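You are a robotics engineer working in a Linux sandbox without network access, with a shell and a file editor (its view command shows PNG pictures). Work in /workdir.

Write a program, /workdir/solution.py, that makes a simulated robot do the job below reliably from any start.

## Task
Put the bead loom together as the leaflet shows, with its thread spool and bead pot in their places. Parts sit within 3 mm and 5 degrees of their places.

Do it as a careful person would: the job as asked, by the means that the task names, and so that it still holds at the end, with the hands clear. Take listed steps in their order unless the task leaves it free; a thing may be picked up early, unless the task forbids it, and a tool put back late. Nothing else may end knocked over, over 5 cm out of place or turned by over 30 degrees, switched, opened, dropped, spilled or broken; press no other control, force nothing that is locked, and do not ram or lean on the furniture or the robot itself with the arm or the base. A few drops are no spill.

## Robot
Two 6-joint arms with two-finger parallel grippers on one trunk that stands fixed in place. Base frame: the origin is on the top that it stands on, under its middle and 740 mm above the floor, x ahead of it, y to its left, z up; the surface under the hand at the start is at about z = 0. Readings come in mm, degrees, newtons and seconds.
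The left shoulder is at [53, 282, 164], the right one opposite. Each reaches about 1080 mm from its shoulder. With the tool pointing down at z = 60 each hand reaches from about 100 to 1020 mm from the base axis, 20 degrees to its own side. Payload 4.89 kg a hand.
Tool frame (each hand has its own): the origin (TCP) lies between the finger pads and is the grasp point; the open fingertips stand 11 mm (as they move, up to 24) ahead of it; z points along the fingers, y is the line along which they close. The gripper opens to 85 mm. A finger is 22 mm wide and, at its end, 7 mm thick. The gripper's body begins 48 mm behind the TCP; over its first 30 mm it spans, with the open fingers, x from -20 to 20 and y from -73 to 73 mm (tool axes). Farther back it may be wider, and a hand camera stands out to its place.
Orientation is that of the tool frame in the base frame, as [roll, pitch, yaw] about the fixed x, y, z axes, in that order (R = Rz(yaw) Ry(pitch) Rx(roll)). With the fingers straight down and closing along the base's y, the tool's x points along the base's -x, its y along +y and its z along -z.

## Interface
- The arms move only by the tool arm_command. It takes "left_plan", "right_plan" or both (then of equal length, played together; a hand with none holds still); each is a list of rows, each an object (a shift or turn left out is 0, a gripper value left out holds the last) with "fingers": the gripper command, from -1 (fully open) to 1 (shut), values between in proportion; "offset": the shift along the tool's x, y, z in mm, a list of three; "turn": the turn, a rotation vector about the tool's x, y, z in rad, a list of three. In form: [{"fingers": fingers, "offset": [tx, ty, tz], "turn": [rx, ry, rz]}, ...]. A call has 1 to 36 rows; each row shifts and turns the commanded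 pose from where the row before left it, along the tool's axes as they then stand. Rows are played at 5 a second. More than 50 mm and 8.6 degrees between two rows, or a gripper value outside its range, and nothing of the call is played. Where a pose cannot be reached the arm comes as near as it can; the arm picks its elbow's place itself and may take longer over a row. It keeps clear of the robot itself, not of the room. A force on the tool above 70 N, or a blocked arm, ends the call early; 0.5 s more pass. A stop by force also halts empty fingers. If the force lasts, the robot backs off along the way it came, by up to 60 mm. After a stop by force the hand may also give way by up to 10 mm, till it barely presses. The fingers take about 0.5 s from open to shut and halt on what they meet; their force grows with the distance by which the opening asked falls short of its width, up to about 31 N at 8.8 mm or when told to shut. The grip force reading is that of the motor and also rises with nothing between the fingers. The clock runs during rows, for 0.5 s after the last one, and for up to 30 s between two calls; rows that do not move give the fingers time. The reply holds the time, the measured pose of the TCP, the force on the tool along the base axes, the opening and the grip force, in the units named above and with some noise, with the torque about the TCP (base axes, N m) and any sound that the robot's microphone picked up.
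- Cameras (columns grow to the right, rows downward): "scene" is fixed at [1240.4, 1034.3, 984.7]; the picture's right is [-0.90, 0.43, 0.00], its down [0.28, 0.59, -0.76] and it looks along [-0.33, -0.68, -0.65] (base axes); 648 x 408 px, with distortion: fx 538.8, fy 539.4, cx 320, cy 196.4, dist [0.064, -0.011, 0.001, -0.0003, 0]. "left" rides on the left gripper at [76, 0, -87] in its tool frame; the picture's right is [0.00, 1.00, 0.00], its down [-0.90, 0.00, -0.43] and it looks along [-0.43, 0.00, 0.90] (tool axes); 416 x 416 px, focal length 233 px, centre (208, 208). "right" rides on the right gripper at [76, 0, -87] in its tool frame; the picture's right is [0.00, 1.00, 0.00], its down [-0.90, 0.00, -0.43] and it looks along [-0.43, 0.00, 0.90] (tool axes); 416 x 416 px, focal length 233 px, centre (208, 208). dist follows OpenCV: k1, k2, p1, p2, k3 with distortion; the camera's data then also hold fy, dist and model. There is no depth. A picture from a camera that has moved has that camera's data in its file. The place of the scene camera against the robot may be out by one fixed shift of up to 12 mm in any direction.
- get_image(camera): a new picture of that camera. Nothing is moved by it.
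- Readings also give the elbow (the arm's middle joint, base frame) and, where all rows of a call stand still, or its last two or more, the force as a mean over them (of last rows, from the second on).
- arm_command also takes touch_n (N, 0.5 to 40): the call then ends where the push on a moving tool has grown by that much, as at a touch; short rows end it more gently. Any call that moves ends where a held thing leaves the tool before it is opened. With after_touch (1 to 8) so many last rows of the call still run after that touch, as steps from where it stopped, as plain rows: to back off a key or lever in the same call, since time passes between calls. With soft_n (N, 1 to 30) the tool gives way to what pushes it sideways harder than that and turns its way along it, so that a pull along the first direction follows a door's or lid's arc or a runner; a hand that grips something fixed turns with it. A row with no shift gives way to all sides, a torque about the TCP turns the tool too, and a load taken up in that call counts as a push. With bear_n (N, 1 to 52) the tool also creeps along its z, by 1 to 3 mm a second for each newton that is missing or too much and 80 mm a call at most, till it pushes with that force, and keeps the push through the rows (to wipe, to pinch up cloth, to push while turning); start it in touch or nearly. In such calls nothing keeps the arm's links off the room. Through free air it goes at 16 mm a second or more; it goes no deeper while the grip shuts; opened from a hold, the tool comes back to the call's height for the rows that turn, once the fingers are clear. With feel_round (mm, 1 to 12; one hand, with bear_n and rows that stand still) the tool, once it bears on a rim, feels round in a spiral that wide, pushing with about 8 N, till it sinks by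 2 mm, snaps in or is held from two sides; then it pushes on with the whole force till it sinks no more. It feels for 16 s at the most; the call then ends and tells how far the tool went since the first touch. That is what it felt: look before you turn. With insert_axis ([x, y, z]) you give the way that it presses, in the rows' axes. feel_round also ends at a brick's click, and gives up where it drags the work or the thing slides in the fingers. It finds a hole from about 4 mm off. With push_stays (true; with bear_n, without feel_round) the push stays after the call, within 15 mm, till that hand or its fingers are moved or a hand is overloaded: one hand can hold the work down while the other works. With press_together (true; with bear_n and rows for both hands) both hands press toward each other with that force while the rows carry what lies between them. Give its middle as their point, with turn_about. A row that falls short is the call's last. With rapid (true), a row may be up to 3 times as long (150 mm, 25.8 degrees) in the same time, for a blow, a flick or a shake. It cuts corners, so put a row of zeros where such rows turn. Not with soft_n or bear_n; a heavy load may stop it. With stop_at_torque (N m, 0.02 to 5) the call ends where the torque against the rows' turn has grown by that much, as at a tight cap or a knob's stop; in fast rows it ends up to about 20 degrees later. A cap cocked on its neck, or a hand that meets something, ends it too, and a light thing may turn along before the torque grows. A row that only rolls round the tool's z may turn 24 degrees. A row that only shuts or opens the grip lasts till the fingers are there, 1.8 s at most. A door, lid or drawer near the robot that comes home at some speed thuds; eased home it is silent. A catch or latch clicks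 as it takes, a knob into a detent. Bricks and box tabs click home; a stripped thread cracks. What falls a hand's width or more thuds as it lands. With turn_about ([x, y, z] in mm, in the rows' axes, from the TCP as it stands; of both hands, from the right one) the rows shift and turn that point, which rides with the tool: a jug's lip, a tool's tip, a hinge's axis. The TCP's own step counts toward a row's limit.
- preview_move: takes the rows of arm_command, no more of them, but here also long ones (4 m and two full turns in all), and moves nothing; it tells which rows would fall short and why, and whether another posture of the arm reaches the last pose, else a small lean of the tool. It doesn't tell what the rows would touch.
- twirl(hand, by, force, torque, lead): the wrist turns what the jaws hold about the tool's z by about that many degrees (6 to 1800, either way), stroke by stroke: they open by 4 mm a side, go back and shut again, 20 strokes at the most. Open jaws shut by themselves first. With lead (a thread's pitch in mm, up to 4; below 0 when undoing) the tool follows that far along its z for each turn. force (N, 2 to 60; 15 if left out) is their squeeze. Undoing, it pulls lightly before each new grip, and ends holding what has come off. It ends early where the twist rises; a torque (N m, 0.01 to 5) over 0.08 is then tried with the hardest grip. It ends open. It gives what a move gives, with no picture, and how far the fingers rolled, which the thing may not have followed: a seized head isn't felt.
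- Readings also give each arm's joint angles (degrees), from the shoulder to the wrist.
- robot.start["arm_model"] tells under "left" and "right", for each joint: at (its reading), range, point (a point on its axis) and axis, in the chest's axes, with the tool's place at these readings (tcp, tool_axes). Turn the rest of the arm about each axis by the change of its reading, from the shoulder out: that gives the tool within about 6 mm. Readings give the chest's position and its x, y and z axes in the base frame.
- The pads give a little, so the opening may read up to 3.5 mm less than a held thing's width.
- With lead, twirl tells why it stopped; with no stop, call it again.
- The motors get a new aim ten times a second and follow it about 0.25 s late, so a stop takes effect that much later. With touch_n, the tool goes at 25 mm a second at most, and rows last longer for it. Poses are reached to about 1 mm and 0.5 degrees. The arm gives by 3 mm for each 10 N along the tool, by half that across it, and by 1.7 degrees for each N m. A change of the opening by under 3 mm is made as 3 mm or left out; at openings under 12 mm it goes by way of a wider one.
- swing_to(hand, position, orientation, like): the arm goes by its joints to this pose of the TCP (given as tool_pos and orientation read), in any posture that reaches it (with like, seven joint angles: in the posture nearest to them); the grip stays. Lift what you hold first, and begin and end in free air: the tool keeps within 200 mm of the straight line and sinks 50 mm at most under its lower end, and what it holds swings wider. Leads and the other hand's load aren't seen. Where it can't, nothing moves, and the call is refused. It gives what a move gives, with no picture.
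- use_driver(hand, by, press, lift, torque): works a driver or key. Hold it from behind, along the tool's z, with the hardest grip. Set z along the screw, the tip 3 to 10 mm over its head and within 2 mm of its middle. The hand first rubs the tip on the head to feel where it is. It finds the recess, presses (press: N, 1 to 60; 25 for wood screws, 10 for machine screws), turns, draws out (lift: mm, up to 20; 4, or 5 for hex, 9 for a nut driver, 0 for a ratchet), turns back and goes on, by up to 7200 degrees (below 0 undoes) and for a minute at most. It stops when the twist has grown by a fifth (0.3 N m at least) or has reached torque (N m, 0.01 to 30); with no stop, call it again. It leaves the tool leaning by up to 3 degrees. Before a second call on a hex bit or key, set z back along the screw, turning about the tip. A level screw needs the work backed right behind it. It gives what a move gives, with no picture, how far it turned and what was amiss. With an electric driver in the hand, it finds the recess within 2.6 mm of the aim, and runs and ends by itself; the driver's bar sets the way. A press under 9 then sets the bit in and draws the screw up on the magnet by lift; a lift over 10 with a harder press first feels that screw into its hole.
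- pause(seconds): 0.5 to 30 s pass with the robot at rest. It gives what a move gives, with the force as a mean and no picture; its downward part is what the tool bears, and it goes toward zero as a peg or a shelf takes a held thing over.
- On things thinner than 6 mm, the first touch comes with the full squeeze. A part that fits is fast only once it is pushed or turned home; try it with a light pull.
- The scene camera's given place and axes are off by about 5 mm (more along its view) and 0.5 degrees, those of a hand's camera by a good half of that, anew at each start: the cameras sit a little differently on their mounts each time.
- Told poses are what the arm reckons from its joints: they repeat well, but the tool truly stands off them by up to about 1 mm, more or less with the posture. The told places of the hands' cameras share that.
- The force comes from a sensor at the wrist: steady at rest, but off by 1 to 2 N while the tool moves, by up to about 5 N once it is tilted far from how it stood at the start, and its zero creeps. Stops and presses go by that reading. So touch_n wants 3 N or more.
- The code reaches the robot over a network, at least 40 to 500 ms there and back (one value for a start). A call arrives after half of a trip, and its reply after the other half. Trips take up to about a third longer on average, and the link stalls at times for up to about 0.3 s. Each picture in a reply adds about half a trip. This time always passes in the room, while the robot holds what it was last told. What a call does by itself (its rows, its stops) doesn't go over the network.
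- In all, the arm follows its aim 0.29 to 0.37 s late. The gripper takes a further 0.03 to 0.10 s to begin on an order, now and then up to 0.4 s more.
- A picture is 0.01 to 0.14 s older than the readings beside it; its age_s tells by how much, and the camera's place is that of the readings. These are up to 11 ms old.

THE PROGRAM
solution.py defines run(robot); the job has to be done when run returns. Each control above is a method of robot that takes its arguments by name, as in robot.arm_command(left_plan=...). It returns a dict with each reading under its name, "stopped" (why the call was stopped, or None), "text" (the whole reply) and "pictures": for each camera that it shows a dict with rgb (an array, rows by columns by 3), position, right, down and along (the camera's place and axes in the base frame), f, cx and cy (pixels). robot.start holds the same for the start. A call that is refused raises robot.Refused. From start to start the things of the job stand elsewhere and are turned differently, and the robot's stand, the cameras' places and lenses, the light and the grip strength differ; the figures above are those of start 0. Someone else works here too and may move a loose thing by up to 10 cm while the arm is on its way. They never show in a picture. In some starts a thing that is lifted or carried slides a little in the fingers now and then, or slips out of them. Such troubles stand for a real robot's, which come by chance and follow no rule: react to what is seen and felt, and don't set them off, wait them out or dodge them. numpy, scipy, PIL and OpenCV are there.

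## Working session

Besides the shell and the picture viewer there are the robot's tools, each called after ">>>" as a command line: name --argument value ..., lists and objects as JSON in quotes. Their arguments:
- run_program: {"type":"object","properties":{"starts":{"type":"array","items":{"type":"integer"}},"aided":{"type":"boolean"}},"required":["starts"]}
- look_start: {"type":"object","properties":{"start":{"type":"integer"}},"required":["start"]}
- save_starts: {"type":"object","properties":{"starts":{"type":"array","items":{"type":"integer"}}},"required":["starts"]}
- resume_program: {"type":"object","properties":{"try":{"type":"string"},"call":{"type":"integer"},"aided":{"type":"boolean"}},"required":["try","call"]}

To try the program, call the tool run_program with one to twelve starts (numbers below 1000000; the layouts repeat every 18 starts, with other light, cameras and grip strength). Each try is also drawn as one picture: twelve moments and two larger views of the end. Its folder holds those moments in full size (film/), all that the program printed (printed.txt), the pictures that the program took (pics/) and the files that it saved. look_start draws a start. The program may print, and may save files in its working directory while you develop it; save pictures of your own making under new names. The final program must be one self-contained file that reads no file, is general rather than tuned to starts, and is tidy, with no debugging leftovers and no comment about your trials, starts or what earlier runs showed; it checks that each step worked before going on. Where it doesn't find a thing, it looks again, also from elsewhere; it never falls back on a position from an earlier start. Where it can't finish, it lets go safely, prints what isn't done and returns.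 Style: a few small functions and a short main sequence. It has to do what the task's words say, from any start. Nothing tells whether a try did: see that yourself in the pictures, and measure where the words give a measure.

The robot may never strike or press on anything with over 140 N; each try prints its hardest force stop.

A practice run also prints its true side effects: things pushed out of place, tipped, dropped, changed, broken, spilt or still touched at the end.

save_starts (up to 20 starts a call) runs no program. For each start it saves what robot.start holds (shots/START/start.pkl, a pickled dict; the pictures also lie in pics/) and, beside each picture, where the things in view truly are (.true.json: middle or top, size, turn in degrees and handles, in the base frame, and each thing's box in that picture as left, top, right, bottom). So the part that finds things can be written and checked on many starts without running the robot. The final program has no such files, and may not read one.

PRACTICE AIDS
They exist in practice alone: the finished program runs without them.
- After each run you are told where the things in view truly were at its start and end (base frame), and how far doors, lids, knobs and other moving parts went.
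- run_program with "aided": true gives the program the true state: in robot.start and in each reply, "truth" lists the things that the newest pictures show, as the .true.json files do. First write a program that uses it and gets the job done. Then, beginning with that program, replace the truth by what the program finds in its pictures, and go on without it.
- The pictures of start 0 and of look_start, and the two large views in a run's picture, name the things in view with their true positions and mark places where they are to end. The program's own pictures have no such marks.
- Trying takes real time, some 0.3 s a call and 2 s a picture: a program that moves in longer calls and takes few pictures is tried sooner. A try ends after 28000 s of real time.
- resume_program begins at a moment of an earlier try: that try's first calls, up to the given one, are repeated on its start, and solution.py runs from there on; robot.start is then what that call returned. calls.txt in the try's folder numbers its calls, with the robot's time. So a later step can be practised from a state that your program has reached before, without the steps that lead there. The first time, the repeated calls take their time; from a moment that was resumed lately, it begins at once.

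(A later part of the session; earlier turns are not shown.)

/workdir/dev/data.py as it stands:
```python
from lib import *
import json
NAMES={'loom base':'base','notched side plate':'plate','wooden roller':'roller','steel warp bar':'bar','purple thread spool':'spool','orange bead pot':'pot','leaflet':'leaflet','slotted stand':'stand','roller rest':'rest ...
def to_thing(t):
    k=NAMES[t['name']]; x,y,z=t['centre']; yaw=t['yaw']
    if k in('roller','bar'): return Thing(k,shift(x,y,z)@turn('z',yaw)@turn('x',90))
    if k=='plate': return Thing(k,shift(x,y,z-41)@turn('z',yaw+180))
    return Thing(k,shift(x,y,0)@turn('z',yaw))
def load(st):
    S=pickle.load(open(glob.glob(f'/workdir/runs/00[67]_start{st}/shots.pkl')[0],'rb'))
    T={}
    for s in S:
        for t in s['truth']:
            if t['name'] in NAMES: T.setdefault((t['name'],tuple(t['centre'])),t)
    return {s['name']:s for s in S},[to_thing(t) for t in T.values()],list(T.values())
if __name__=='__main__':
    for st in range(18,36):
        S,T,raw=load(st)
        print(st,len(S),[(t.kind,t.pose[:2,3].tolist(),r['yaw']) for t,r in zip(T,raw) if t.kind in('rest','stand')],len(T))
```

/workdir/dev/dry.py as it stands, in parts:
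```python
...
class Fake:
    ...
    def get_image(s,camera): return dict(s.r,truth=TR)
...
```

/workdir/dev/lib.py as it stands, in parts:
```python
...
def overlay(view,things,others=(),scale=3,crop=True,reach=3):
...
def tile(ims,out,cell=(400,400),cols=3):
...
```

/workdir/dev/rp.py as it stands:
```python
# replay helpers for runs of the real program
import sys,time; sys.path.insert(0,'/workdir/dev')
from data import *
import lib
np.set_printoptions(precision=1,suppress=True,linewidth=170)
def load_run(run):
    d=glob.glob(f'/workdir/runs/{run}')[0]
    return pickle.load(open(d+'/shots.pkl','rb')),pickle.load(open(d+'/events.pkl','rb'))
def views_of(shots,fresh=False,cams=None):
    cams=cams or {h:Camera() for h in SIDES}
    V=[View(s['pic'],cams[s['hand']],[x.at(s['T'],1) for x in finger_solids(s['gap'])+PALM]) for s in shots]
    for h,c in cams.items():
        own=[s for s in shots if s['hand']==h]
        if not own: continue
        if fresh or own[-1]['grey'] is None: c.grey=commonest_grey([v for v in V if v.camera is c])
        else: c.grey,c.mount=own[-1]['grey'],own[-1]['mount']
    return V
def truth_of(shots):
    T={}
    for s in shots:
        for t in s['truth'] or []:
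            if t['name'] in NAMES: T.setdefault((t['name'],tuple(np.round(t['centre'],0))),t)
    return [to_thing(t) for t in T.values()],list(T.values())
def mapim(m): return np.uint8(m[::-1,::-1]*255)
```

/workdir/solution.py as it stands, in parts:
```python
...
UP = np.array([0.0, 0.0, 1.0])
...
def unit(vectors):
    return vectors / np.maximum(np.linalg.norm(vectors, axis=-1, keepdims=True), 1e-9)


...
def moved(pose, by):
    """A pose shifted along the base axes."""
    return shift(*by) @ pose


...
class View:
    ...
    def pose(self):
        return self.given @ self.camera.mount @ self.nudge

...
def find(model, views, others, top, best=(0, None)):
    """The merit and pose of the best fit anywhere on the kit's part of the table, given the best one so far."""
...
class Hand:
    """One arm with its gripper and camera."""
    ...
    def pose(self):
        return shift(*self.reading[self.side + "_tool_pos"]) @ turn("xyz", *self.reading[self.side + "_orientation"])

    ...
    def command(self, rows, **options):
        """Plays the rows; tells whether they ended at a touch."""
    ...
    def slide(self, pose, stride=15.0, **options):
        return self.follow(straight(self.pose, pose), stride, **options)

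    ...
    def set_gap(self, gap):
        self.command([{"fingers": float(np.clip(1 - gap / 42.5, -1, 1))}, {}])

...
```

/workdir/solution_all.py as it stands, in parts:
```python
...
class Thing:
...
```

View /workdir/v/a.png

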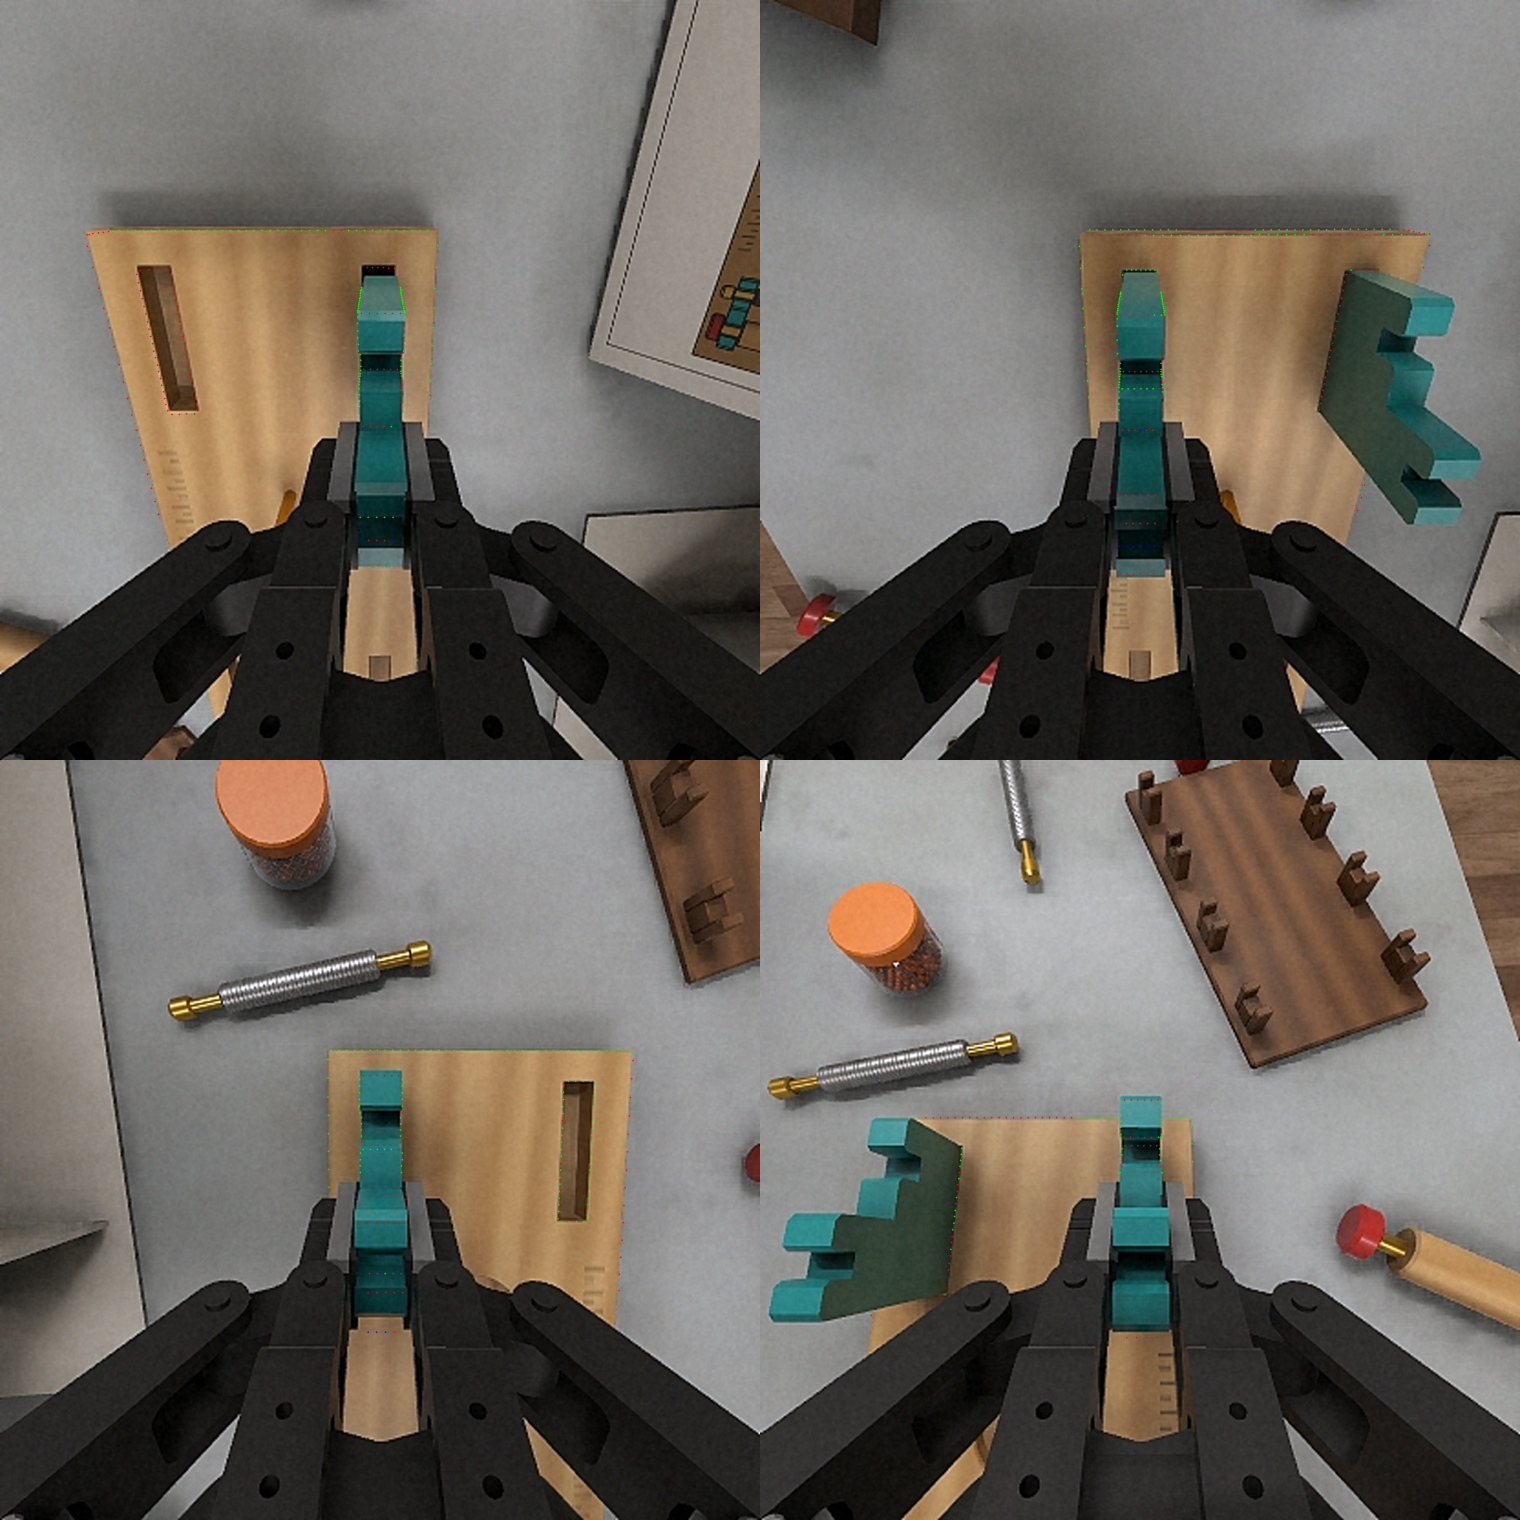

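```bash
cd /workdir; grep -n -E " (12[1-8]|14[1-3]|15[0-9]|32[2-6]|34[3-4])\.[0-9]" runs/014_start66/calls.txt | cut -c1-200 | head -20; sed -n 1,3p runs/014_start66/calls.txt | cut -c1-200;  awk '($1>=148 && $1<=156)' runs/014_start66/log.txt | grep -v " fit " | cut -c1-200
```

```text
44:44 121.7 s arm_command
45:45 121.9 s get_image
46:46 125.0 s arm_command
47:47 126.8 s arm_command
48:48 141.3 s arm_command
49:49 142.8 s arm_command
53:53 152.7 s arm_command
54:54 152.9 s get_image
55:55 154.4 s arm_command
56:56 157.7 s arm_command
57:57 159.2 s arm_command
122:122 322.0 s arm_command
123:123 322.3 s get_image
124:124 324.2 s arm_command
125:125 326.4 s arm_command
126:126 343.1 s arm_command
127:127 344.6 s arm_command
1 1.6 s arm_command
2 4.1 s arm_command
3 4.3 s get_image
 148   held plate 0.92 -0.0
 148   locate base 0.94 [803.2  70.9   0.    0.    0.   85.3]
 148 AUDIT aiming plate:-1.3,0.3,0.2/0.2 base:-0.8,0.9,0.0/0.3
 150 right 174.7 7 {'touch_n': 4} [837.3 -29.3  94.1] 12.0 [-0.2, -0.1, 0.3] 
 150 shot 20
 150   held plate 0.94 3.0
 151   locate base 0.89 [803.1  70.8   0.    0.    0.   85.4]
 151 AUDIT aiming plate:-0.6,0.5,-3.2/0.2 base:-0.9,0.8,0.0/0.4
 152 right 177.8 6 {} [837.7 -30.   93.8] 12.0 [-0.2, -0.2, 0.0] 
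 155 right 181.0 21 {'touch_n': 4} [838.  -30.   76.8] 12.0 [-0.2, 0.2, 0.6] stopped in row 12 (right hand): the force on the tool changed by as much as was asked; the commanded pose now 
 155 height -2.9
 155 right 182.5 2 {} [838.  -30.   76.8] 26.0 [0.0, -0.2, 0.0] 
 156 right 185.2 9 {} [838.  -30.2 131.6] 26.0 [-0.1, 0.1, 0.1] 
 156 shot 21
 156   locate base 0.92 [803.6  70.8   0.    0.    0.   85.4]
 156   locate plate 1.1 [836.4 -46.1   8.8   0.    0.   85. ]
 156 AUDIT released plate:-0.6,0.8,-0.0/0.4
```

```bash
cd /workdir; cat > dev/x1.py <<'E'
# insertion experiments
import time
LOG=open('log.txt','w')
np.set_printoptions(precision=1,suppress=True,linewidth=200)
def note(*a): pass
def audit(*a,**k): pass
def say(*a): print(*a,file=LOG,flush=True)
def plate_truth(robot,h):
    tr=robot.get_image(camera=h.side)['truth']
    p=min([t for t in tr if 'plate' in t['name']],key=lambda t:np.linalg.norm(t['centre']-h.pose[:3,3])); b=[t for t in tr if 'base' in t['name']][0]
    return p['tilt'],p['foot_top_z'][0],b['centre'][:2],b['yaw']
def run(robot):
    h=Hand(robot,SIDE); t0=robot.start['time']
    for name,off in TESTS:
        h.set_gap(20); h.set_gap(0); T=h.pose
        along=unit(T[:3,0]*[1,1,0]); across=T[:3,1]
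        h.slide(moved(T,17*UP),5); h.slide(moved(T,17*UP+off[0]*along+off[1]*across),3)
        h.slide(moved(h.pose,-30*UP),2,touch_n=4); z0=h.pose[2,3]-T[2,3]; t0=h.reading['time']
        if z0>4: STRAT[name](h)
        d=h.pose[:3,3]-T[:3,3]; tr=plate_truth(robot,h)
        say(name,off,'first %.1f'%z0,'end',np.array([d@along,d@across,d[2]]),'t %.1f'%(h.reading['time']-t0),h.reading[SIDE+'_force'],tr,(h.reading['stopped'] or '')[30:70])
        if tr[0]>2: return
        if d[2]>4:
            h.slide(moved(h.pose,5*UP),3); h.slide(moved(T,17*UP),3); h.slide(moved(h.pose,-30*UP),2,touch_n=4)
            if h.pose[2,3]-T[2,3]>4: STRAT['f8'](h)
            if h.pose[2,3]-T[2,3]>4: return
def feel(n,w=4): return lambda h:h.command([{}, {}], bear_n=n, feel_round=w, insert_axis=(-h.pose[2, :3]).tolist())
STRAT={'f%d'%n:feel(n) for n in (2,3,4,5,8)}
SIDE='right'
E
cat > /tmp/t.py <<'E'
TESTS=[('f3',o) for o in [(0.5,0),(-0.5,0),(0,0.5),(0,-0.5),(1,0),(-1,0),(0,1),(0,-1),(2,0),(-2,0),(2,1),(-2,-1),(3,0)]]
E
cat src/*.py dev/x1.py /tmp/t.py > solution.py
```

```text
(no output)
```

>>> resume_program --try "014_start66" --call 48 --aided true

```text
start 66: the program ran to its end; ended at 334 s after 87 calls; force stops 0; side effects: bl cheek0 is still touched; picture: runs/015_start66/film.png
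truly, at the start (base frame, mm): loom base middle [806.0, 70.0, 26.0], turned 86.0 degrees; notched side plate middle [889.0, -319.0, 46.0], turned -25.0 degrees; notched side plate middle [909.0, -277.0, 46.0], turned -25.0 degrees; notched side plate middle [928.0, -235.0, 46.0], turned -25.0 degrees; notched side plate middle [948.0, -194.0, 46.0], turned -25.0 degrees; wooden roller middle [895.0, 500.0, 11.0], turned -166.0 degrees; steel warp bar middle [742.0, 262.0, 6.0], turned 98.0 degrees; wooden roller middle [996.0, 139.0, 11.0], turned 61.0 degrees; steel warp bar middle [802.0, 427.0, 6.0], turned -172.0 degrees; purple thread spool middle [751.0, -195.0, 19.0], turned -44.0 degrees; orange bead pot middle [743.0, 323.0, 18.0], turned -6.0 degrees; leaflet middle [554.0, 285.0, 133.0], turned -90.0 degrees; jump ring wire spool middle [400.0, -670.0, 75.0], turned -180.0 degrees; blue gemstone middle [308.0, 267.0, 13.0], turned -90.0 degrees; red gemstone middle [250.0, 322.0, 14.0], turned -90.0 degrees; jar lid middle [500.0, -890.0, 128.0], turned 180.0 degrees
truly, at the end (base frame, mm): loom base middle [806.0, 68.0, 26.0], turned 87.0 degrees; notched side plate middle [757.0, -42.0, 49.0], turned -93.0 degrees; notched side plate middle [909.0, -277.0, 46.0], turned -25.0 degrees; notched side plate middle [928.0, -235.0, 46.0], turned -25.0 degrees; notched side plate middle [948.0, -194.0, 46.0], turned -25.0 degrees; wooden roller middle [895.0, 500.0, 11.0], turned -166.0 degrees; steel warp bar middle [742.0, 262.0, 6.0], turned 98.0 degrees; wooden roller middle [996.0, 139.0, 11.0], turned 61.0 degrees; steel warp bar middle [802.0, 427.0, 6.0], turned -172.0 degrees; purple thread spool middle [751.0, -195.0, 19.0], turned -44.0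 degrees; orange bead pot middle [743.0, 323.0, 18.0], turned -6.0 degrees; leaflet middle [546.0, -219.0, 133.0], turned 84.0 degrees; slotted stand middle [918.0, -256.0, 8.0], turned 65.0 degrees; leaflet middle [554.0, 285.0, 133.0], turned -90.0 degrees; roller rest middle [939.0, 352.0, 12.0], turned 106.0 degrees
```

```bash
cd /workdir; cat $(ls -d runs/* | tail -1)/log.txt
```

```text
f3 (0.5, 0) first 10.2 end [0.5 0.7 0.1] t 5.0 [-0.2, 0.3, 0.9] (1, 8.0, [804.0, 70.0], 85.0)  it sank and bears again, or is held fro
f3 (-0.5, 0) first 0.2 end [-0.4 -0.1  0.2] t 0.0 [-0.5, 0.0, 1.3] (0, 8.0, [804.0, 70.0], 85.0) : the force on the tool changed by as mu
f3 (0, 0.5) first -0.1 end [-0.4  0.1 -0.1] t 0.0 [0.0, 0.3, 1.0] (0, 8.0, [804.0, 70.0], 85.0) : the force on the tool changed by as mu
f3 (0, -0.5) first 0.1 end [-0.1  0.1  0.1] t 0.0 [0.0, 0.1, 1.0] (0, 8.0, [804.0, 70.0], 85.0) : the force on the tool changed by as mu
f3 (1, 0) first 9.9 end [ 2.1 -2.8 -0.1] t 19.0 [-2.8, 2.4, 3.5] (0, 8.0, [805.0, 69.0], 86.0) 
f3 (-1, 0) first 10.9 end [ 0.8 -1.2 -0.2] t 6.8 [-0.4, -0.2, 1.1] (0, 8.0, [806.0, 68.0], 86.0)  it sank and bears again, or is held fro
f3 (0, 1) first 0.2 end [0.6 0.3 0.2] t 0.0 [0.4, 0.0, 0.9] (0, 8.0, [806.0, 68.0], 86.0) : the force on the tool changed by as mu
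f3 (0, -1) first 10.5 end [-0.7  0.4  0. ] t 6.8 [-0.5, 0.4, 1.2] (1, 8.0, [806.0, 68.0], 87.0)  it sank and bears again, or is held fro
f3 (2, 0) first 11.9 end [-0.1 -0.1  0. ] t 7.4 [0.1, 0.0, 1.4] (1, 8.0, [806.0, 68.0], 87.0)  it sank and bears again, or is held fro
f3 (-2, 0) first 10.7 end [-0.1 -0.5 -0.1] t 5.5 [-0.1, -0.1, 1.2] (0, 8.0, [806.0, 68.0], 87.0)  it sank and bears again, or is held fro
f3 (2, 1) first 10.9 end [ 0.5 -0.1  0. ] t 6.2 [0.0, 0.2, 0.5] (1, 8.0, [806.0, 68.0], 87.0)  it sank and bears again, or is held fro
f3 (-2, -1) first 11.4 end [-0.6 -0.4  0. ] t 6.1 [0.0, -0.1, 0.6] (0, 8.0, [806.0, 68.0], 87.0)  it sank and bears again, or is held fro
f3 (3, 0) first 11.9 end [ 0.7 -0.2  0.3] t 7.5 [-0.1, 0.1, 0.8] (0, 8.0, [806.0, 68.0], 87.0)  it sank and bears again, or is held fro
```

```bash
cd /workdir; cat > /tmp/t.py <<'E'
TESTS=[('f3',o) for o in [(1,0),(-1,0),(0,1),(0,-1),(2,0),(-2,0),(2,1),(-2,-1),(3,0),(-3,0)]]+[('f8',o) for o in [(1,0),(-1,0),(2,0),(-2,0),(3,0),(-3,0)]]
_r=run
def run(robot):
    h=Hand(robot,SIDE); h.slide(moved(h.pose,-30*UP),2,touch_n=4); say(h.pose[:3,3]); STRAT['f3'](h); say(h.pose[:3,3],h.reading['stopped'],plate_truth(robot,h))
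    robot.start=h.reading
    _r(robot)
E
cat src/*.py dev/x1.py /tmp/t.py > solution.py
```

```text
(no output)
```

>>> resume_program --try "014_start66" --call 124 --aided true

```text
start 66: the program ran to its end; ended at 423 s after 34 calls; force stops 0; side effects: bl cheek2 is still touched; picture: runs/016_start66/film.png
truly, at the start (base frame, mm): loom base middle [806.0, 70.0, 26.0], turned 86.0 degrees; notched side plate middle [889.0, -319.0, 46.0], turned -25.0 degrees; notched side plate middle [909.0, -277.0, 46.0], turned -25.0 degrees; notched side plate middle [928.0, -235.0, 46.0], turned -25.0 degrees; notched side plate middle [948.0, -194.0, 46.0], turned -25.0 degrees; wooden roller middle [895.0, 500.0, 11.0], turned -166.0 degrees; steel warp bar middle [742.0, 262.0, 6.0], turned 98.0 degrees; wooden roller middle [996.0, 139.0, 11.0], turned 61.0 degrees; steel warp bar middle [802.0, 427.0, 6.0], turned -172.0 degrees; purple thread spool middle [751.0, -195.0, 19.0], turned -44.0 degrees; orange bead pot middle [743.0, 323.0, 18.0], turned -6.0 degrees; leaflet middle [554.0, 285.0, 133.0], turned -90.0 degrees; jump ring wire spool middle [400.0, -670.0, 75.0], turned -180.0 degrees; blue gemstone middle [308.0, 267.0, 13.0], turned -90.0 degrees; red gemstone middle [250.0, 322.0, 14.0], turned -90.0 degrees; jar lid middle [500.0, -890.0, 128.0], turned 180.0 degrees
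truly, at the end (base frame, mm): loom base middle [803.0, 73.0, 26.0], turned 87.0 degrees; notched side plate middle [755.0, -36.0, 49.0], turned -93.0 degrees; notched side plate middle [839.0, -41.0, 49.0], turned -93.0 degrees; notched side plate middle [853.0, 183.0, 49.0], turned 87.0 degrees; notched side plate middle [767.0, 187.0, 49.0], turned 87.0 degrees; wooden roller middle [895.0, 500.0, 11.0], turned -166.0 degrees; steel warp bar middle [742.0, 262.0, 6.0], turned 98.0 degrees; wooden roller middle [996.0, 139.0, 11.0], turned 61.0 degrees; steel warp bar middle [802.0, 427.0, 6.0], turned -172.0 degrees; purple thread spool middle [751.0, -195.0, 19.0], turned -44.0 degrees; orange bead pot middle [743.0, 323.0, 18.0], turned -6.0 degrees; roller rest middle [939.0, 352.0, 12.0], turned 106.0 degrees; leaflet middle [554.0, 285.0, 133.0], turned -90.0 degrees; slotted stand middle [919.0, -256.0, 8.0], turned 65.0 degrees
```

```bash
cd /workdir; cat $(ls -d runs/* | tail -1)/log.txt
```

```text
[853.5 163.7  79.6]
[851.1 164.9  69.4] stopped in row 2 (right hand): it sank and bears again, or is held from two sides; the commanded pose is now the measured one (1, 8.0, [803.0, 71.0], 86.0)
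f3 (1, 0) first 10.2 end [0.5 0.9 0. ] t 4.6 [-0.7, 0.2, 0.4] (1, 8.0, [803.0, 71.0], 86.0)  it sank and bears again, or is held fro
f3 (-1, 0) first 0.3 end [-0.5 -0.2  0.3] t 0.0 [0.1, 1.4, 0.8] (0, 8.0, [803.0, 71.0], 86.0) : the force on the tool changed by as mu
f3 (0, 1) first 9.2 end [-0.2  0.   0. ] t 3.8 [-0.4, 0.8, 1.4] (1, 8.0, [803.0, 71.0], 86.0)  it sank and bears again, or is held fro
f3 (0, -1) first 10.6 end [-0.2 -3.1  9.8] t 17.4 [1.7, 0.2, 1.5] (1, 8.0, [802.0, 71.0], 87.0) 
```

```bash
cd /workdir; python3 - <<'E'
s=open('dev/x1.py').read()
s=s.replace("if d[2]>4:","if tr[1]>11:").replace("(2,3,4,5,8)","(2,3,4,5,8,10)")
open('dev/x1.py','w').write(s)
E
cat > /tmp/t.py <<'E'
TESTS=[('f3',o) for o in [(2,0),(-2,0),(2,1),(-2,-1),(3,0),(-3,0),(1.5,0),(-1.5,0),(0,2),(0,-2),(2,-2),(-2,2)]]+[('f10',o) for o in [(1,0),(-1,0),(2,0),(-2,0),(3,0),(-3,0)]]
_r=run
def run(robot):
    h=Hand(robot,SIDE); h.slide(moved(h.pose,-30*UP),2,touch_n=4); say(h.pose[:3,3]); STRAT['f3'](h); say(h.pose[:3,3],h.reading['stopped'],plate_truth(robot,h))
    robot.start=h.reading
    _r(robot)
E
cat src/*.py dev/x1.py /tmp/t.py > solution.py
```

```text
(no output)
```

>>> resume_program --try "014_start66" --call 124 --aided true

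```text
start 66: the program ran to its end; ended at 640 s after 122 calls; force stops 0; side effects: bl cheek2 is still touched; picture: runs/017_start66/film.png
truly, at the start (base frame, mm): loom base middle [806.0, 70.0, 26.0], turned 86.0 degrees; notched side plate middle [889.0, -319.0, 46.0], turned -25.0 degrees; notched side plate middle [909.0, -277.0, 46.0], turned -25.0 degrees; notched side plate middle [928.0, -235.0, 46.0], turned -25.0 degrees; notched side plate middle [948.0, -194.0, 46.0], turned -25.0 degrees; wooden roller middle [895.0, 500.0, 11.0], turned -166.0 degrees; steel warp bar middle [742.0, 262.0, 6.0], turned 98.0 degrees; wooden roller middle [996.0, 139.0, 11.0], turned 61.0 degrees; steel warp bar middle [802.0, 427.0, 6.0], turned -172.0 degrees; purple thread spool middle [751.0, -195.0, 19.0], turned -44.0 degrees; orange bead pot middle [743.0, 323.0, 18.0], turned -6.0 degrees; leaflet middle [554.0, 285.0, 133.0], turned -90.0 degrees; jump ring wire spool middle [400.0, -670.0, 75.0], turned -180.0 degrees; blue gemstone middle [308.0, 267.0, 13.0], turned -90.0 degrees; red gemstone middle [250.0, 322.0, 14.0], turned -90.0 degrees; jar lid middle [500.0, -890.0, 128.0], turned 180.0 degrees
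truly, at the end (base frame, mm): loom base middle [797.0, 69.0, 26.0], turned 86.0 degrees; notched side plate middle [748.0, -41.0, 49.0], turned -94.0 degrees; notched side plate middle [832.0, -46.0, 49.0], turned -94.0 degrees; notched side plate middle [847.0, 181.0, 55.0], turned 87.0 degrees; notched side plate middle [762.0, 183.0, 49.0], turned 86.0 degrees; wooden roller middle [895.0, 500.0, 11.0], turned -166.0 degrees; steel warp bar middle [742.0, 262.0, 6.0], turned 98.0 degrees; wooden roller middle [996.0, 139.0, 11.0], turned 61.0 degrees; steel warp bar middle [802.0, 427.0, 6.0], turned -172.0 degrees; purple thread spool middle [751.0, -195.0, 19.0], turned -44.0 degrees; orange bead pot middle [743.0, 323.0, 18.0], turned -6.0 degrees; roller rest middle [939.0, 352.0, 12.0], turned 106.0 degrees; leaflet middle [554.0, 285.0, 133.0], turned -90.0 degrees; slotted stand middle [919.0, -256.0, 8.0], turned 65.0 degrees
```

```bash
cd /workdir; cat $(ls -d runs/* | tail -1)/log.txt
```

```text
[853.5 163.7  79.6]
[850.7 166.9  70.4] None (0, 8.0, [803.0, 72.0], 86.0)
f3 (2, 0) first 11.0 end [-1.8 -1.4  0.1] t 9.0 [0.3, 0.8, 0.7] (1, 8.0, [801.0, 71.0], 86.0)  it sank and bears again, or is held fro
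f3 (-2, 0) first 12.1 end [-0.2  0.2  0.2] t 5.9 [-0.1, 0.7, 1.0] (1, 8.0, [801.0, 71.0], 86.0)  it sank and bears again, or is held fro
f3 (2, 1) first 11.9 end [0.8 0.3 0.7] t 5.6 [-0.4, 0.0, 0.3] (1, 8.0, [801.0, 71.0], 86.0)  it sank and bears again, or is held fro
f3 (-2, -1) first 10.6 end [-0.2 -0.9 -0.1] t 5.7 [-0.1, 0.9, 1.3] (0, 8.0, [801.0, 71.0], 86.0)  it sank and bears again, or is held fro
f3 (3, 0) first 11.7 end [0.2 0.5 0.1] t 7.1 [-0.1, 0.4, 0.6] (0, 8.0, [801.0, 71.0], 86.0)  it sank and bears again, or is held fro
f3 (-3, 0) first 12.0 end [-1.8  0.3 -0.1] t 10.7 [-0.1, 0.5, 1.0] (0, 8.0, [801.0, 70.0], 86.0)  it sank and bears again, or is held fro
f3 (1.5, 0) first 9.8 end [-0.6 -1.9  0.2] t 19.5 [0.5, -4.1, 3.5] (1, 8.0, [800.0, 68.0], 86.0) 
f3 (-1.5, 0) first 11.8 end [ 0.6  0.1 -0.3] t 7.3 [-0.4, 0.2, 0.2] (0, 8.0, [800.0, 69.0], 87.0)  it sank and bears again, or is held fro
f3 (0, 2) first 12.2 end [-0.3  0.4  0.2] t 5.7 [-0.1, 0.6, 1.0] (1, 8.0, [800.0, 69.0], 87.0)  it sank and bears again, or is held fro
f3 (0, -2) first 10.8 end [ 0.3 -0.   0.2] t 6.8 [0.0, 0.4, 0.8] (1, 8.0, [799.0, 69.0], 87.0)  it sank and bears again, or is held fro
f3 (2, -2) first 11.7 end [0.3 0.1 0.2] t 6.6 [-0.6, 0.4, 0.8] (1, 8.0, [799.0, 69.0], 87.0)  it sank and bears again, or is held fro
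f3 (-2, 2) first 11.4 end [-0.6 -0.2  0.1] t 8.6 [-0.4, 0.9, 1.0] (1, 8.0, [799.0, 69.0], 87.0)  it sank and bears again, or is held fro
f10 (1, 0) first 9.9 end [-1.4 -1.2  0.1] t 7.1 [-0.2, -1.3, 1.3] (1, 8.0, [799.0, 68.0], 87.0)  it sank and bears again, or is held fro
f10 (-1, 0) first 9.8 end [-3.9  0.8 -0.2] t 8.0 [-0.6, -0.1, -0.3] (1, 8.0, [799.0, 65.0], 86.0)  it sank and bears again, or is held fro
f10 (2, 0) first 11.2 end [ 0.2  0.2 -0.1] t 3.8 [0.2, 0.3, 1.0] (0, 8.0, [799.0, 65.0], 86.0)  it sank and bears again, or is held fro
f10 (-2, 0) first 10.9 end [-0.8  0.3  0.2] t 2.7 [-0.3, 1.3, 0.5] (0, 8.0, [799.0, 65.0], 86.0)  it sank and bears again, or is held fro
f10 (3, 0) first 11.8 end [ 6.2 -1.   4.7] t 17.5 [-7.9, -3.2, 7.9] (14, 8.0, [797.0, 69.0], 86.0) 
```

```bash
cd /workdir; awk '($1>=298 && $1<=351)' runs/014_start66/log.txt | grep -E "locate|find" | cut -c1-120; awk '($1>=580 && $1<=585)' runs/014_start66/log.txt | grep -E "fit pot|held" | cut -c1-120; awk '($1>=790)' runs/014_start66/log.txt | grep -E "locate|find" | cut -c1-120
```

```text
 325   locate base 1.03 [802.4  73.5   0.    0.    0.   85.5]
 326   locate leaflet 0.8 [ 419.1 -456.2    0.     0.     0.   175.3]
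 327   locate leaflet 0.91 [553.6 285.5   0.    0.    0.  -90.1]
 327   locate rest 1.03 [938.5 352.4   0.    0.    0.  -74.2]
 327   locate stand 1.16 [ 918.4 -254.8    0.     0.     0.    65.1]
 328   locate plate 1.18 [751.9 -35.    8.4   0.    0.   85.4]
 328   locate plate 1.2 [835.9 -41.5   8.6   0.    0.   86. ]
 329   locate plate 0.72 [852.7 179.   10.4   0.    0.  -93.7]
 335   find plate 0.96 [852.9 183.   14.   -0.3  10.3 -94.4]
 335   locate plate 1.17 [769.4 188.7   9.3   0.    0.  -94.8]
 335   locate spool 1.28 [799.4  38.3  20.8   0.    0.   85.5]
 336   locate pot 0.97 [749.1 413.    0.    0.    0.  168.3]
 336   locate roller 1.02 [995.5 139.8  11.5  90.    0.   61. ]
 336   locate roller 0.94 [ 894.6  500.9   11.5   90.     0.  -165.5]
 337   locate bar 0.82 [741.3 261.8   6.   90.   -0.  -81.8]
 343   find bar 0.82 [741.3 261.8   6.   90.   -0.  -81.8]
 344   locate bar 0.75 [801.9 427.9   6.   90.    0.    6.6]
 350   find bar 0.75 [801.9 427.9   6.   90.    0.    6.6]
 580     fit pot [795.1 109.1  61.2] 0.43 [0.]
 580     fit pot [794.9 110.   58.2] 0.35 [0.]
 580     fit pot [794.7 110.7  56.2] 0.3 [0.1]
 580     fit pot [794.9 109.9  54.2] 0.31 [0.1]
 580     fit pot [795.  109.6  52.2] 0.32 [0.1]
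 580     fit pot [794.9 109.7  50.2] 0.31 [0.1]
 580     fit pot [794.8 110.3  48.2] 0.29 [0.]
 580     fit pot [795.  109.3  46.2] 0.37 [0.]
 580     fit pot [795.1 109.1  44.2] 0.42 [0.]
 580     fit pot [795.1 109.   42.2] 0.56 [0.]
 580   held pot 0.54 0.0
 583     fit pot [797.9 109.9  43.1] 0.41 [0.]
 583     fit pot [797.6 111.3  40.1] 0.22 [0.]
 583     fit pot [797.4 112.   38.1] 0.31 [0.1]
 583     fit pot [797.4 112.3  36.1] 0.29 [0.1]
 583     fit pot [797.6 111.   34.1] 0.36 [0.1]
 583     fit pot [797.5 111.5  32.1] 0.39 [0.1]
 583     fit pot [797.7 110.9  30.1] 0.28 [0.1]
 583     fit pot [797.5 111.6  28.1] 0.33 [0.]
 583     fit pot [797.8 110.4  26.1] 0.52 [0.]
 583     fit pot [797.8 110.2  24.1] 0.62 [0.]
 583   held pot 0.57 19.0
 815   locate base 0.96 [793.5  74.5   0.    0.    0.   87. ]
 815   locate leaflet 1.0 [ 547.  -216.2    0.     0.     0.    85.4]
 815   locate leaflet 0.91 [546.8 288.7   0.    0.    0.  -89.5]
 816   locate rest 1.04 [938.5 352.5   0.    0.    0.  -74.2]
 816   locate stand 1.17 [ 918.5 -254.5    0.     0.     0.    65.1]
 816   locate plate 1.09 [745.7 -34.8   8.4   0.    0.   87.5]
 817   locate plate 1.16 [829.6 -39.7   8.3   0.    0.   86.7]
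 817   locate plate 1.15 [841.4 183.7   8.3   0.    0.  -93. ]
 817   locate plate 1.13 [757.  188.4   8.3   0.    0.  -92.9]
 818   locate spool 1.27 [792.1  39.1  20.5   0.    0.   87. ]
 818   locate pot 0.92 [794.8 109.7  13.    0.    0.   87. ]
 818   locate roller 1.11 [787.7 -51.5  55.8  90.2   0.   87. ]
 819   locate roller 0.99 [799.5 200.   56.1  90.3   0.   86.8]
 819   locate bar 0.99 [799.2 169.8  82.9  90.   -0.   86.7]
 819   locate bar 1.04 [788.2 -20.7  82.1  90.5   0.   86.8]
```

```bash
cd /workdir; export OMP_NUM_THREADS=1; cat > /tmp/a.py <<'E'
import sys; sys.path.insert(0,'/workdir/dev')
from rp import *
lib.note=lambda *a:None
S,E=load_run('014_start66')
ims=[]
for e in E:
    T=[Thing(*t) for t in e['things']]
    if e['tag'] in('aiming','released','before grip') and T[e['which'][0]].kind in('pot',):
        k=e['shot']-1
        v=views_of(S[k:k+1])[0]
        ims.append(overlay(v,[T[i] for i in e['which']],T,crop=False,reach=4))
tile(ims[-4:],'/workdir/v/a.png',(500,500),2)
E
python3 /tmp/a.py
```

```text
(no output)
```

View /workdir/v/a.png

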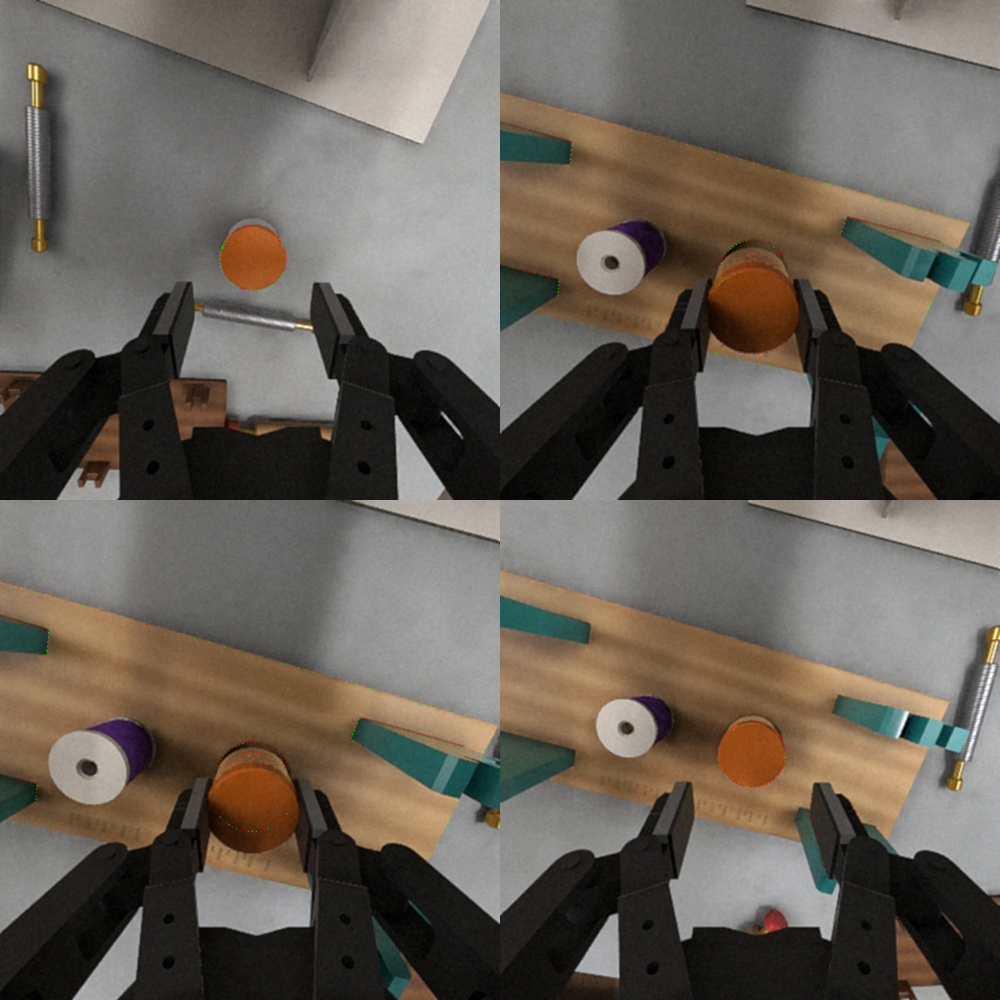

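```bash
cd /workdir; cat > /tmp/t.py <<'E'
def run(robot):
    h=Hand(robot,SIDE); T=h.pose
    def show(n,t0):
        x=h.reading['text']; i=x.find('feel')
        say(n,'t %.1f'%(h.reading['time']-t0),h.pose[:3,3]-T[:3,3],h.reading[SIDE+'_force'],(h.reading['stopped'] or '')[30:90],'|',[l for l in x.split('\n') if 'first touch' in l or 'felt' in l or 'feel' in l])
    for k in range(5):
        h.slide(moved(h.pose,4*UP),3); h.slide(moved(h.pose,-30*UP),2,touch_n=4)
        t0=h.reading['time']; STRAT['f3'](h); show('seated',t0)
    say(list(h.reading.keys())); say(h.reading['text'])
    T=h.pose
    h.slide(moved(T,17*UP),5); h.slide(moved(T,17*UP+7*T[:3,1]),3); h.slide(moved(h.pose,-30*UP),2,touch_n=4)
    t0=h.reading['time']; STRAT['f3'](h); show('rim',t0); say(h.reading['text'])
E
cat src/*.py dev/x1.py /tmp/t.py > solution.py
```

```text
(no output)
```

>>> resume_program --try "014_start66" --call 48 --aided true

```text
start 66: the program ran to its end; ended at 265 s after 19 calls; force stops 0; side effects: bl cheek0 is still touched; picture: runs/018_start66/film.png
truly, at the start (base frame, mm): loom base middle [806.0, 70.0, 26.0], turned 86.0 degrees; notched side plate middle [889.0, -319.0, 46.0], turned -25.0 degrees; notched side plate middle [909.0, -277.0, 46.0], turned -25.0 degrees; notched side plate middle [928.0, -235.0, 46.0], turned -25.0 degrees; notched side plate middle [948.0, -194.0, 46.0], turned -25.0 degrees; wooden roller middle [895.0, 500.0, 11.0], turned -166.0 degrees; steel warp bar middle [742.0, 262.0, 6.0], turned 98.0 degrees; wooden roller middle [996.0, 139.0, 11.0], turned 61.0 degrees; steel warp bar middle [802.0, 427.0, 6.0], turned -172.0 degrees; purple thread spool middle [751.0, -195.0, 19.0], turned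 -44.0 degrees; orange bead pot middle [743.0, 323.0, 18.0], turned -6.0 degrees; leaflet middle [554.0, 285.0, 133.0], turned -90.0 degrees; jump ring wire spool middle [400.0, -670.0, 75.0], turned -180.0 degrees; blue gemstone middle [308.0, 267.0, 13.0], turned -90.0 degrees; red gemstone middle [250.0, 322.0, 14.0], turned -90.0 degrees; jar lid middle [500.0, -890.0, 128.0], turned 180.0 degrees
truly, at the end (base frame, mm): loom base middle [799.0, 65.0, 26.0], turned 89.0 degrees; notched side plate middle [748.0, -44.0, 61.0], turned -91.0 degrees; notched side plate middle [909.0, -277.0, 46.0], turned -25.0 degrees; notched side plate middle [928.0, -235.0, 46.0], turned -25.0 degrees; notched side plate middle [948.0, -194.0, 46.0], turned -25.0 degrees; wooden roller middle [895.0, 500.0, 11.0], turned -166.0 degrees; steel warp bar middle [742.0, 262.0, 6.0], turned 98.0 degrees; wooden roller middle [996.0, 139.0, 11.0], turned 61.0 degrees; steel warp bar middle [802.0, 427.0, 6.0], turned -172.0 degrees; purple thread spool middle [751.0, -195.0, 19.0], turned -44.0 degrees; orange bead pot middle [743.0, 323.0, 18.0], turned -6.0 degrees; leaflet middle [546.0, -219.0, 133.0], turned 84.0 degrees; slotted stand middle [918.0, -256.0, 8.0], turned 65.0 degrees; leaflet middle [554.0, 285.0, 133.0], turned -90.0 degrees; roller rest middle [939.0, 352.0, 12.0], turned 106.0 degrees
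```

```bash
cd /workdir; cat $(ls -d runs/* | tail -1)/log.txt | grep -v -E "^(left|right|chest)" | cut -c1-420
```

```text
seated t 17.5 [ 0.   3.  -0.9] [-0.1, -0.9, 2.8]  | ['the right tool went since the first touch: [0.1, 3.0, -0.9]']
seated t 17.6 [-5.9  5.1 -0.8] [-1.2, 2.6, 3.2]  | ['the right tool went since the first touch: [-5.0, 1.7, -0.1]']
seated t 10.7 [-3.1  0.4 -1.3] [-1.2, -0.5, 1.1]  it sank and bears again, or is held from two sides; the com | ['the right tool went since the first touch: [2.7, -4.8, -0.2]']
seated t 17.5 [-4.4 -0.9 -1.1] [0.0, 3.5, 2.6]  | ['the right tool went since the first touch: [-1.7, -2.0, 0.0]']
seated t 17.5 [ 0.8 -5.6 -1.4] [-4.9, 0.5, 4.0]  | ['the right tool went since the first touch: [5.2, -3.4, -0.2]']
['stopped', 'text', 'time', 'left_tool_pos', 'left_orientation', 'left_force', 'left_mean force', 'left_wrist_torque', 'left_finger_gap', 'left_gripper_force', 'left_joint angles', 'left_elbow', 'right_tool_pos', 'right_orientation', 'right_force', 'right_mean force', 'right_wrist_torque', 'right_finger_gap', 'right_gripper_force', 'right_joint angles', 'right_elbow', "right joints allow a turn about the tool's z of"
time: 240.6
the right tool went since the first touch: [5.2, -3.4, -0.2]
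rim t 17.5 [-6.8  1.4 12.1] [-0.7, -0.1, 0.4]  | ['the right tool went since the first touch: [0.0, 1.2, 0.1]']
time: 264.5
the right tool went since the first touch: [0.0, 1.2, 0.1]
```

```bash
cd /workdir; awk '($1>=193 && $1<=209)' runs/014_start66/log.txt | cut -c1-170; export OMP_NUM_THREADS=1; cat > /tmp/a.py <<'E'
import sys; sys.path.insert(0,'/workdir/dev')
from rp import *
lib.note=lambda *a:None
S,E=load_run('014_start66')
ims=[]
for e in E:
    T=[Thing(*t) for t in e['things']]
    if e['tag'] in('shoved',):
        k=e['shot']-1
        v=views_of(S[k:k+1])[0]
        ims.append(overlay(v,[T[i] for i in e['which']],T,crop=False,reach=4))
        print([t for t in S[k]['truth'] if t['name']=='leaflet'])
e=E[0]; m=np.dstack([mapim(e['ground']),mapim(e['top']),mapim(e['top']&e['ground'])])
tile(ims[:2]+[m],'/workdir/v/a.png',(500,500),3)
E
python3 /tmp/a.py
```

```text
 193 ==== PLAN plate ('right', np.float64(4.1), array([ 927.8, -234.4,    5. ]), array([854.7, 180.3,   8. ]), array([ 0.6, -0.3, -0.8]), array([ 0.1,  0.6, -0.8])) [('ri
 194 right 243.7 2 {} [767.4 146.3 127.5] 45.2 [-0.1, 0.1, -0.3] 
 196 right 247.8 16 {} [ 462.  -208.6  313.8] 45.2 [0.1, 1.4, -1.7] 
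 196 shot 26
 196 AUDIT before pinch leaflet:-0.3,1.4,0.0/-0.0
 197 right 250.2 6 {} [ 481.4 -210.8  279.6] 45.2 [-0.4, 0.8, -1.4] 
 198 right 253.7 13 {'touch_n': 4} [ 504.7 -213.6  241.9] 45.2 [-0.6, 0.6, -1.8] 
 199 right 255.4 2 {} [ 504.8 -213.7  241.1] 2.9 [0.4, 0.8, -0.8] 
 200 right 257.7 7 {} [ 504.7 -213.8  253.4] 2.9 [0.1, 0.5, -4.6] 
 204 right 265.8 41 {} [ 425.1 -466.9  252.4] 2.9 [-0.1, 0.5, -2.2] 
 205 right 267.6 41 {} [ 399.4 -489.7  255. ] 4.7 [9.9, -5.9, 1.3] 
 206 right 269.2 10 {'touch_n': 5} [ 399.5 -491.6  253.9] 4.4 [0.7, -2.1, -4.7] stopped in row 4 (right hand): the force on the tool changed by as much as was asked; the 
 206 right 270.7 2 {} [ 399.3 -491.2  254.2] 44.7 [-0.2, 0.7, -0.4] 
 208 right 273.9 12 {} [ 390.4 -532.2  326.8] 44.7 [-0.3, 0.4, -0.1] 
 208 shot 27
 208 AUDIT shoved leaflet:-13.9,10.1,0.0/-7.0!!
[{'name': 'leaflet', 'centre': [419.0, -457.0, 133.0], 'size': [420.0, 193.0, 265.0], 'yaw': 176.0, 'tilt': 0, 'foot_top_z': [0.0, 265.0]}]
[{'name': 'leaflet', 'centre': [402.0, 605.0, 133.0], 'size': [420.0, 193.0, 265.0], 'yaw': 20.0, 'tilt': 0, 'foot_top_z': [0.0, 265.0]}, {'name': 'leaflet', 'centre': [419.0, -457.0, 133.0], 'size': [420.0, 193.0, 265.0], 'yaw': 176.0, 'tilt': 0, 'foot_top_z': [0.0, 265.0]}]
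[{'name': 'leaflet', 'centre': [547.0, 288.0, 133.0], 'size': [420.0, 193.0, 265.0], 'yaw': -90.0, 'tilt': 0, 'foot_top_z': [0.0, 265.0]}, {'name': 'leaflet', 'centre': [419.0, -457.0, 133.0], 'size': [420.0, 193.0, 265.0], 'yaw': 176.0, 'tilt': 0, 'foot_top_z': [0.0, 265.0]}]
[{'name': 'leaflet', 'centre': [548.0, -218.0, 133.0], 'size': [420.0, 193.0, 265.0], 'yaw': 85.0, 'tilt': 0, 'foot_top_z': [0.0, 265.0]}]
```

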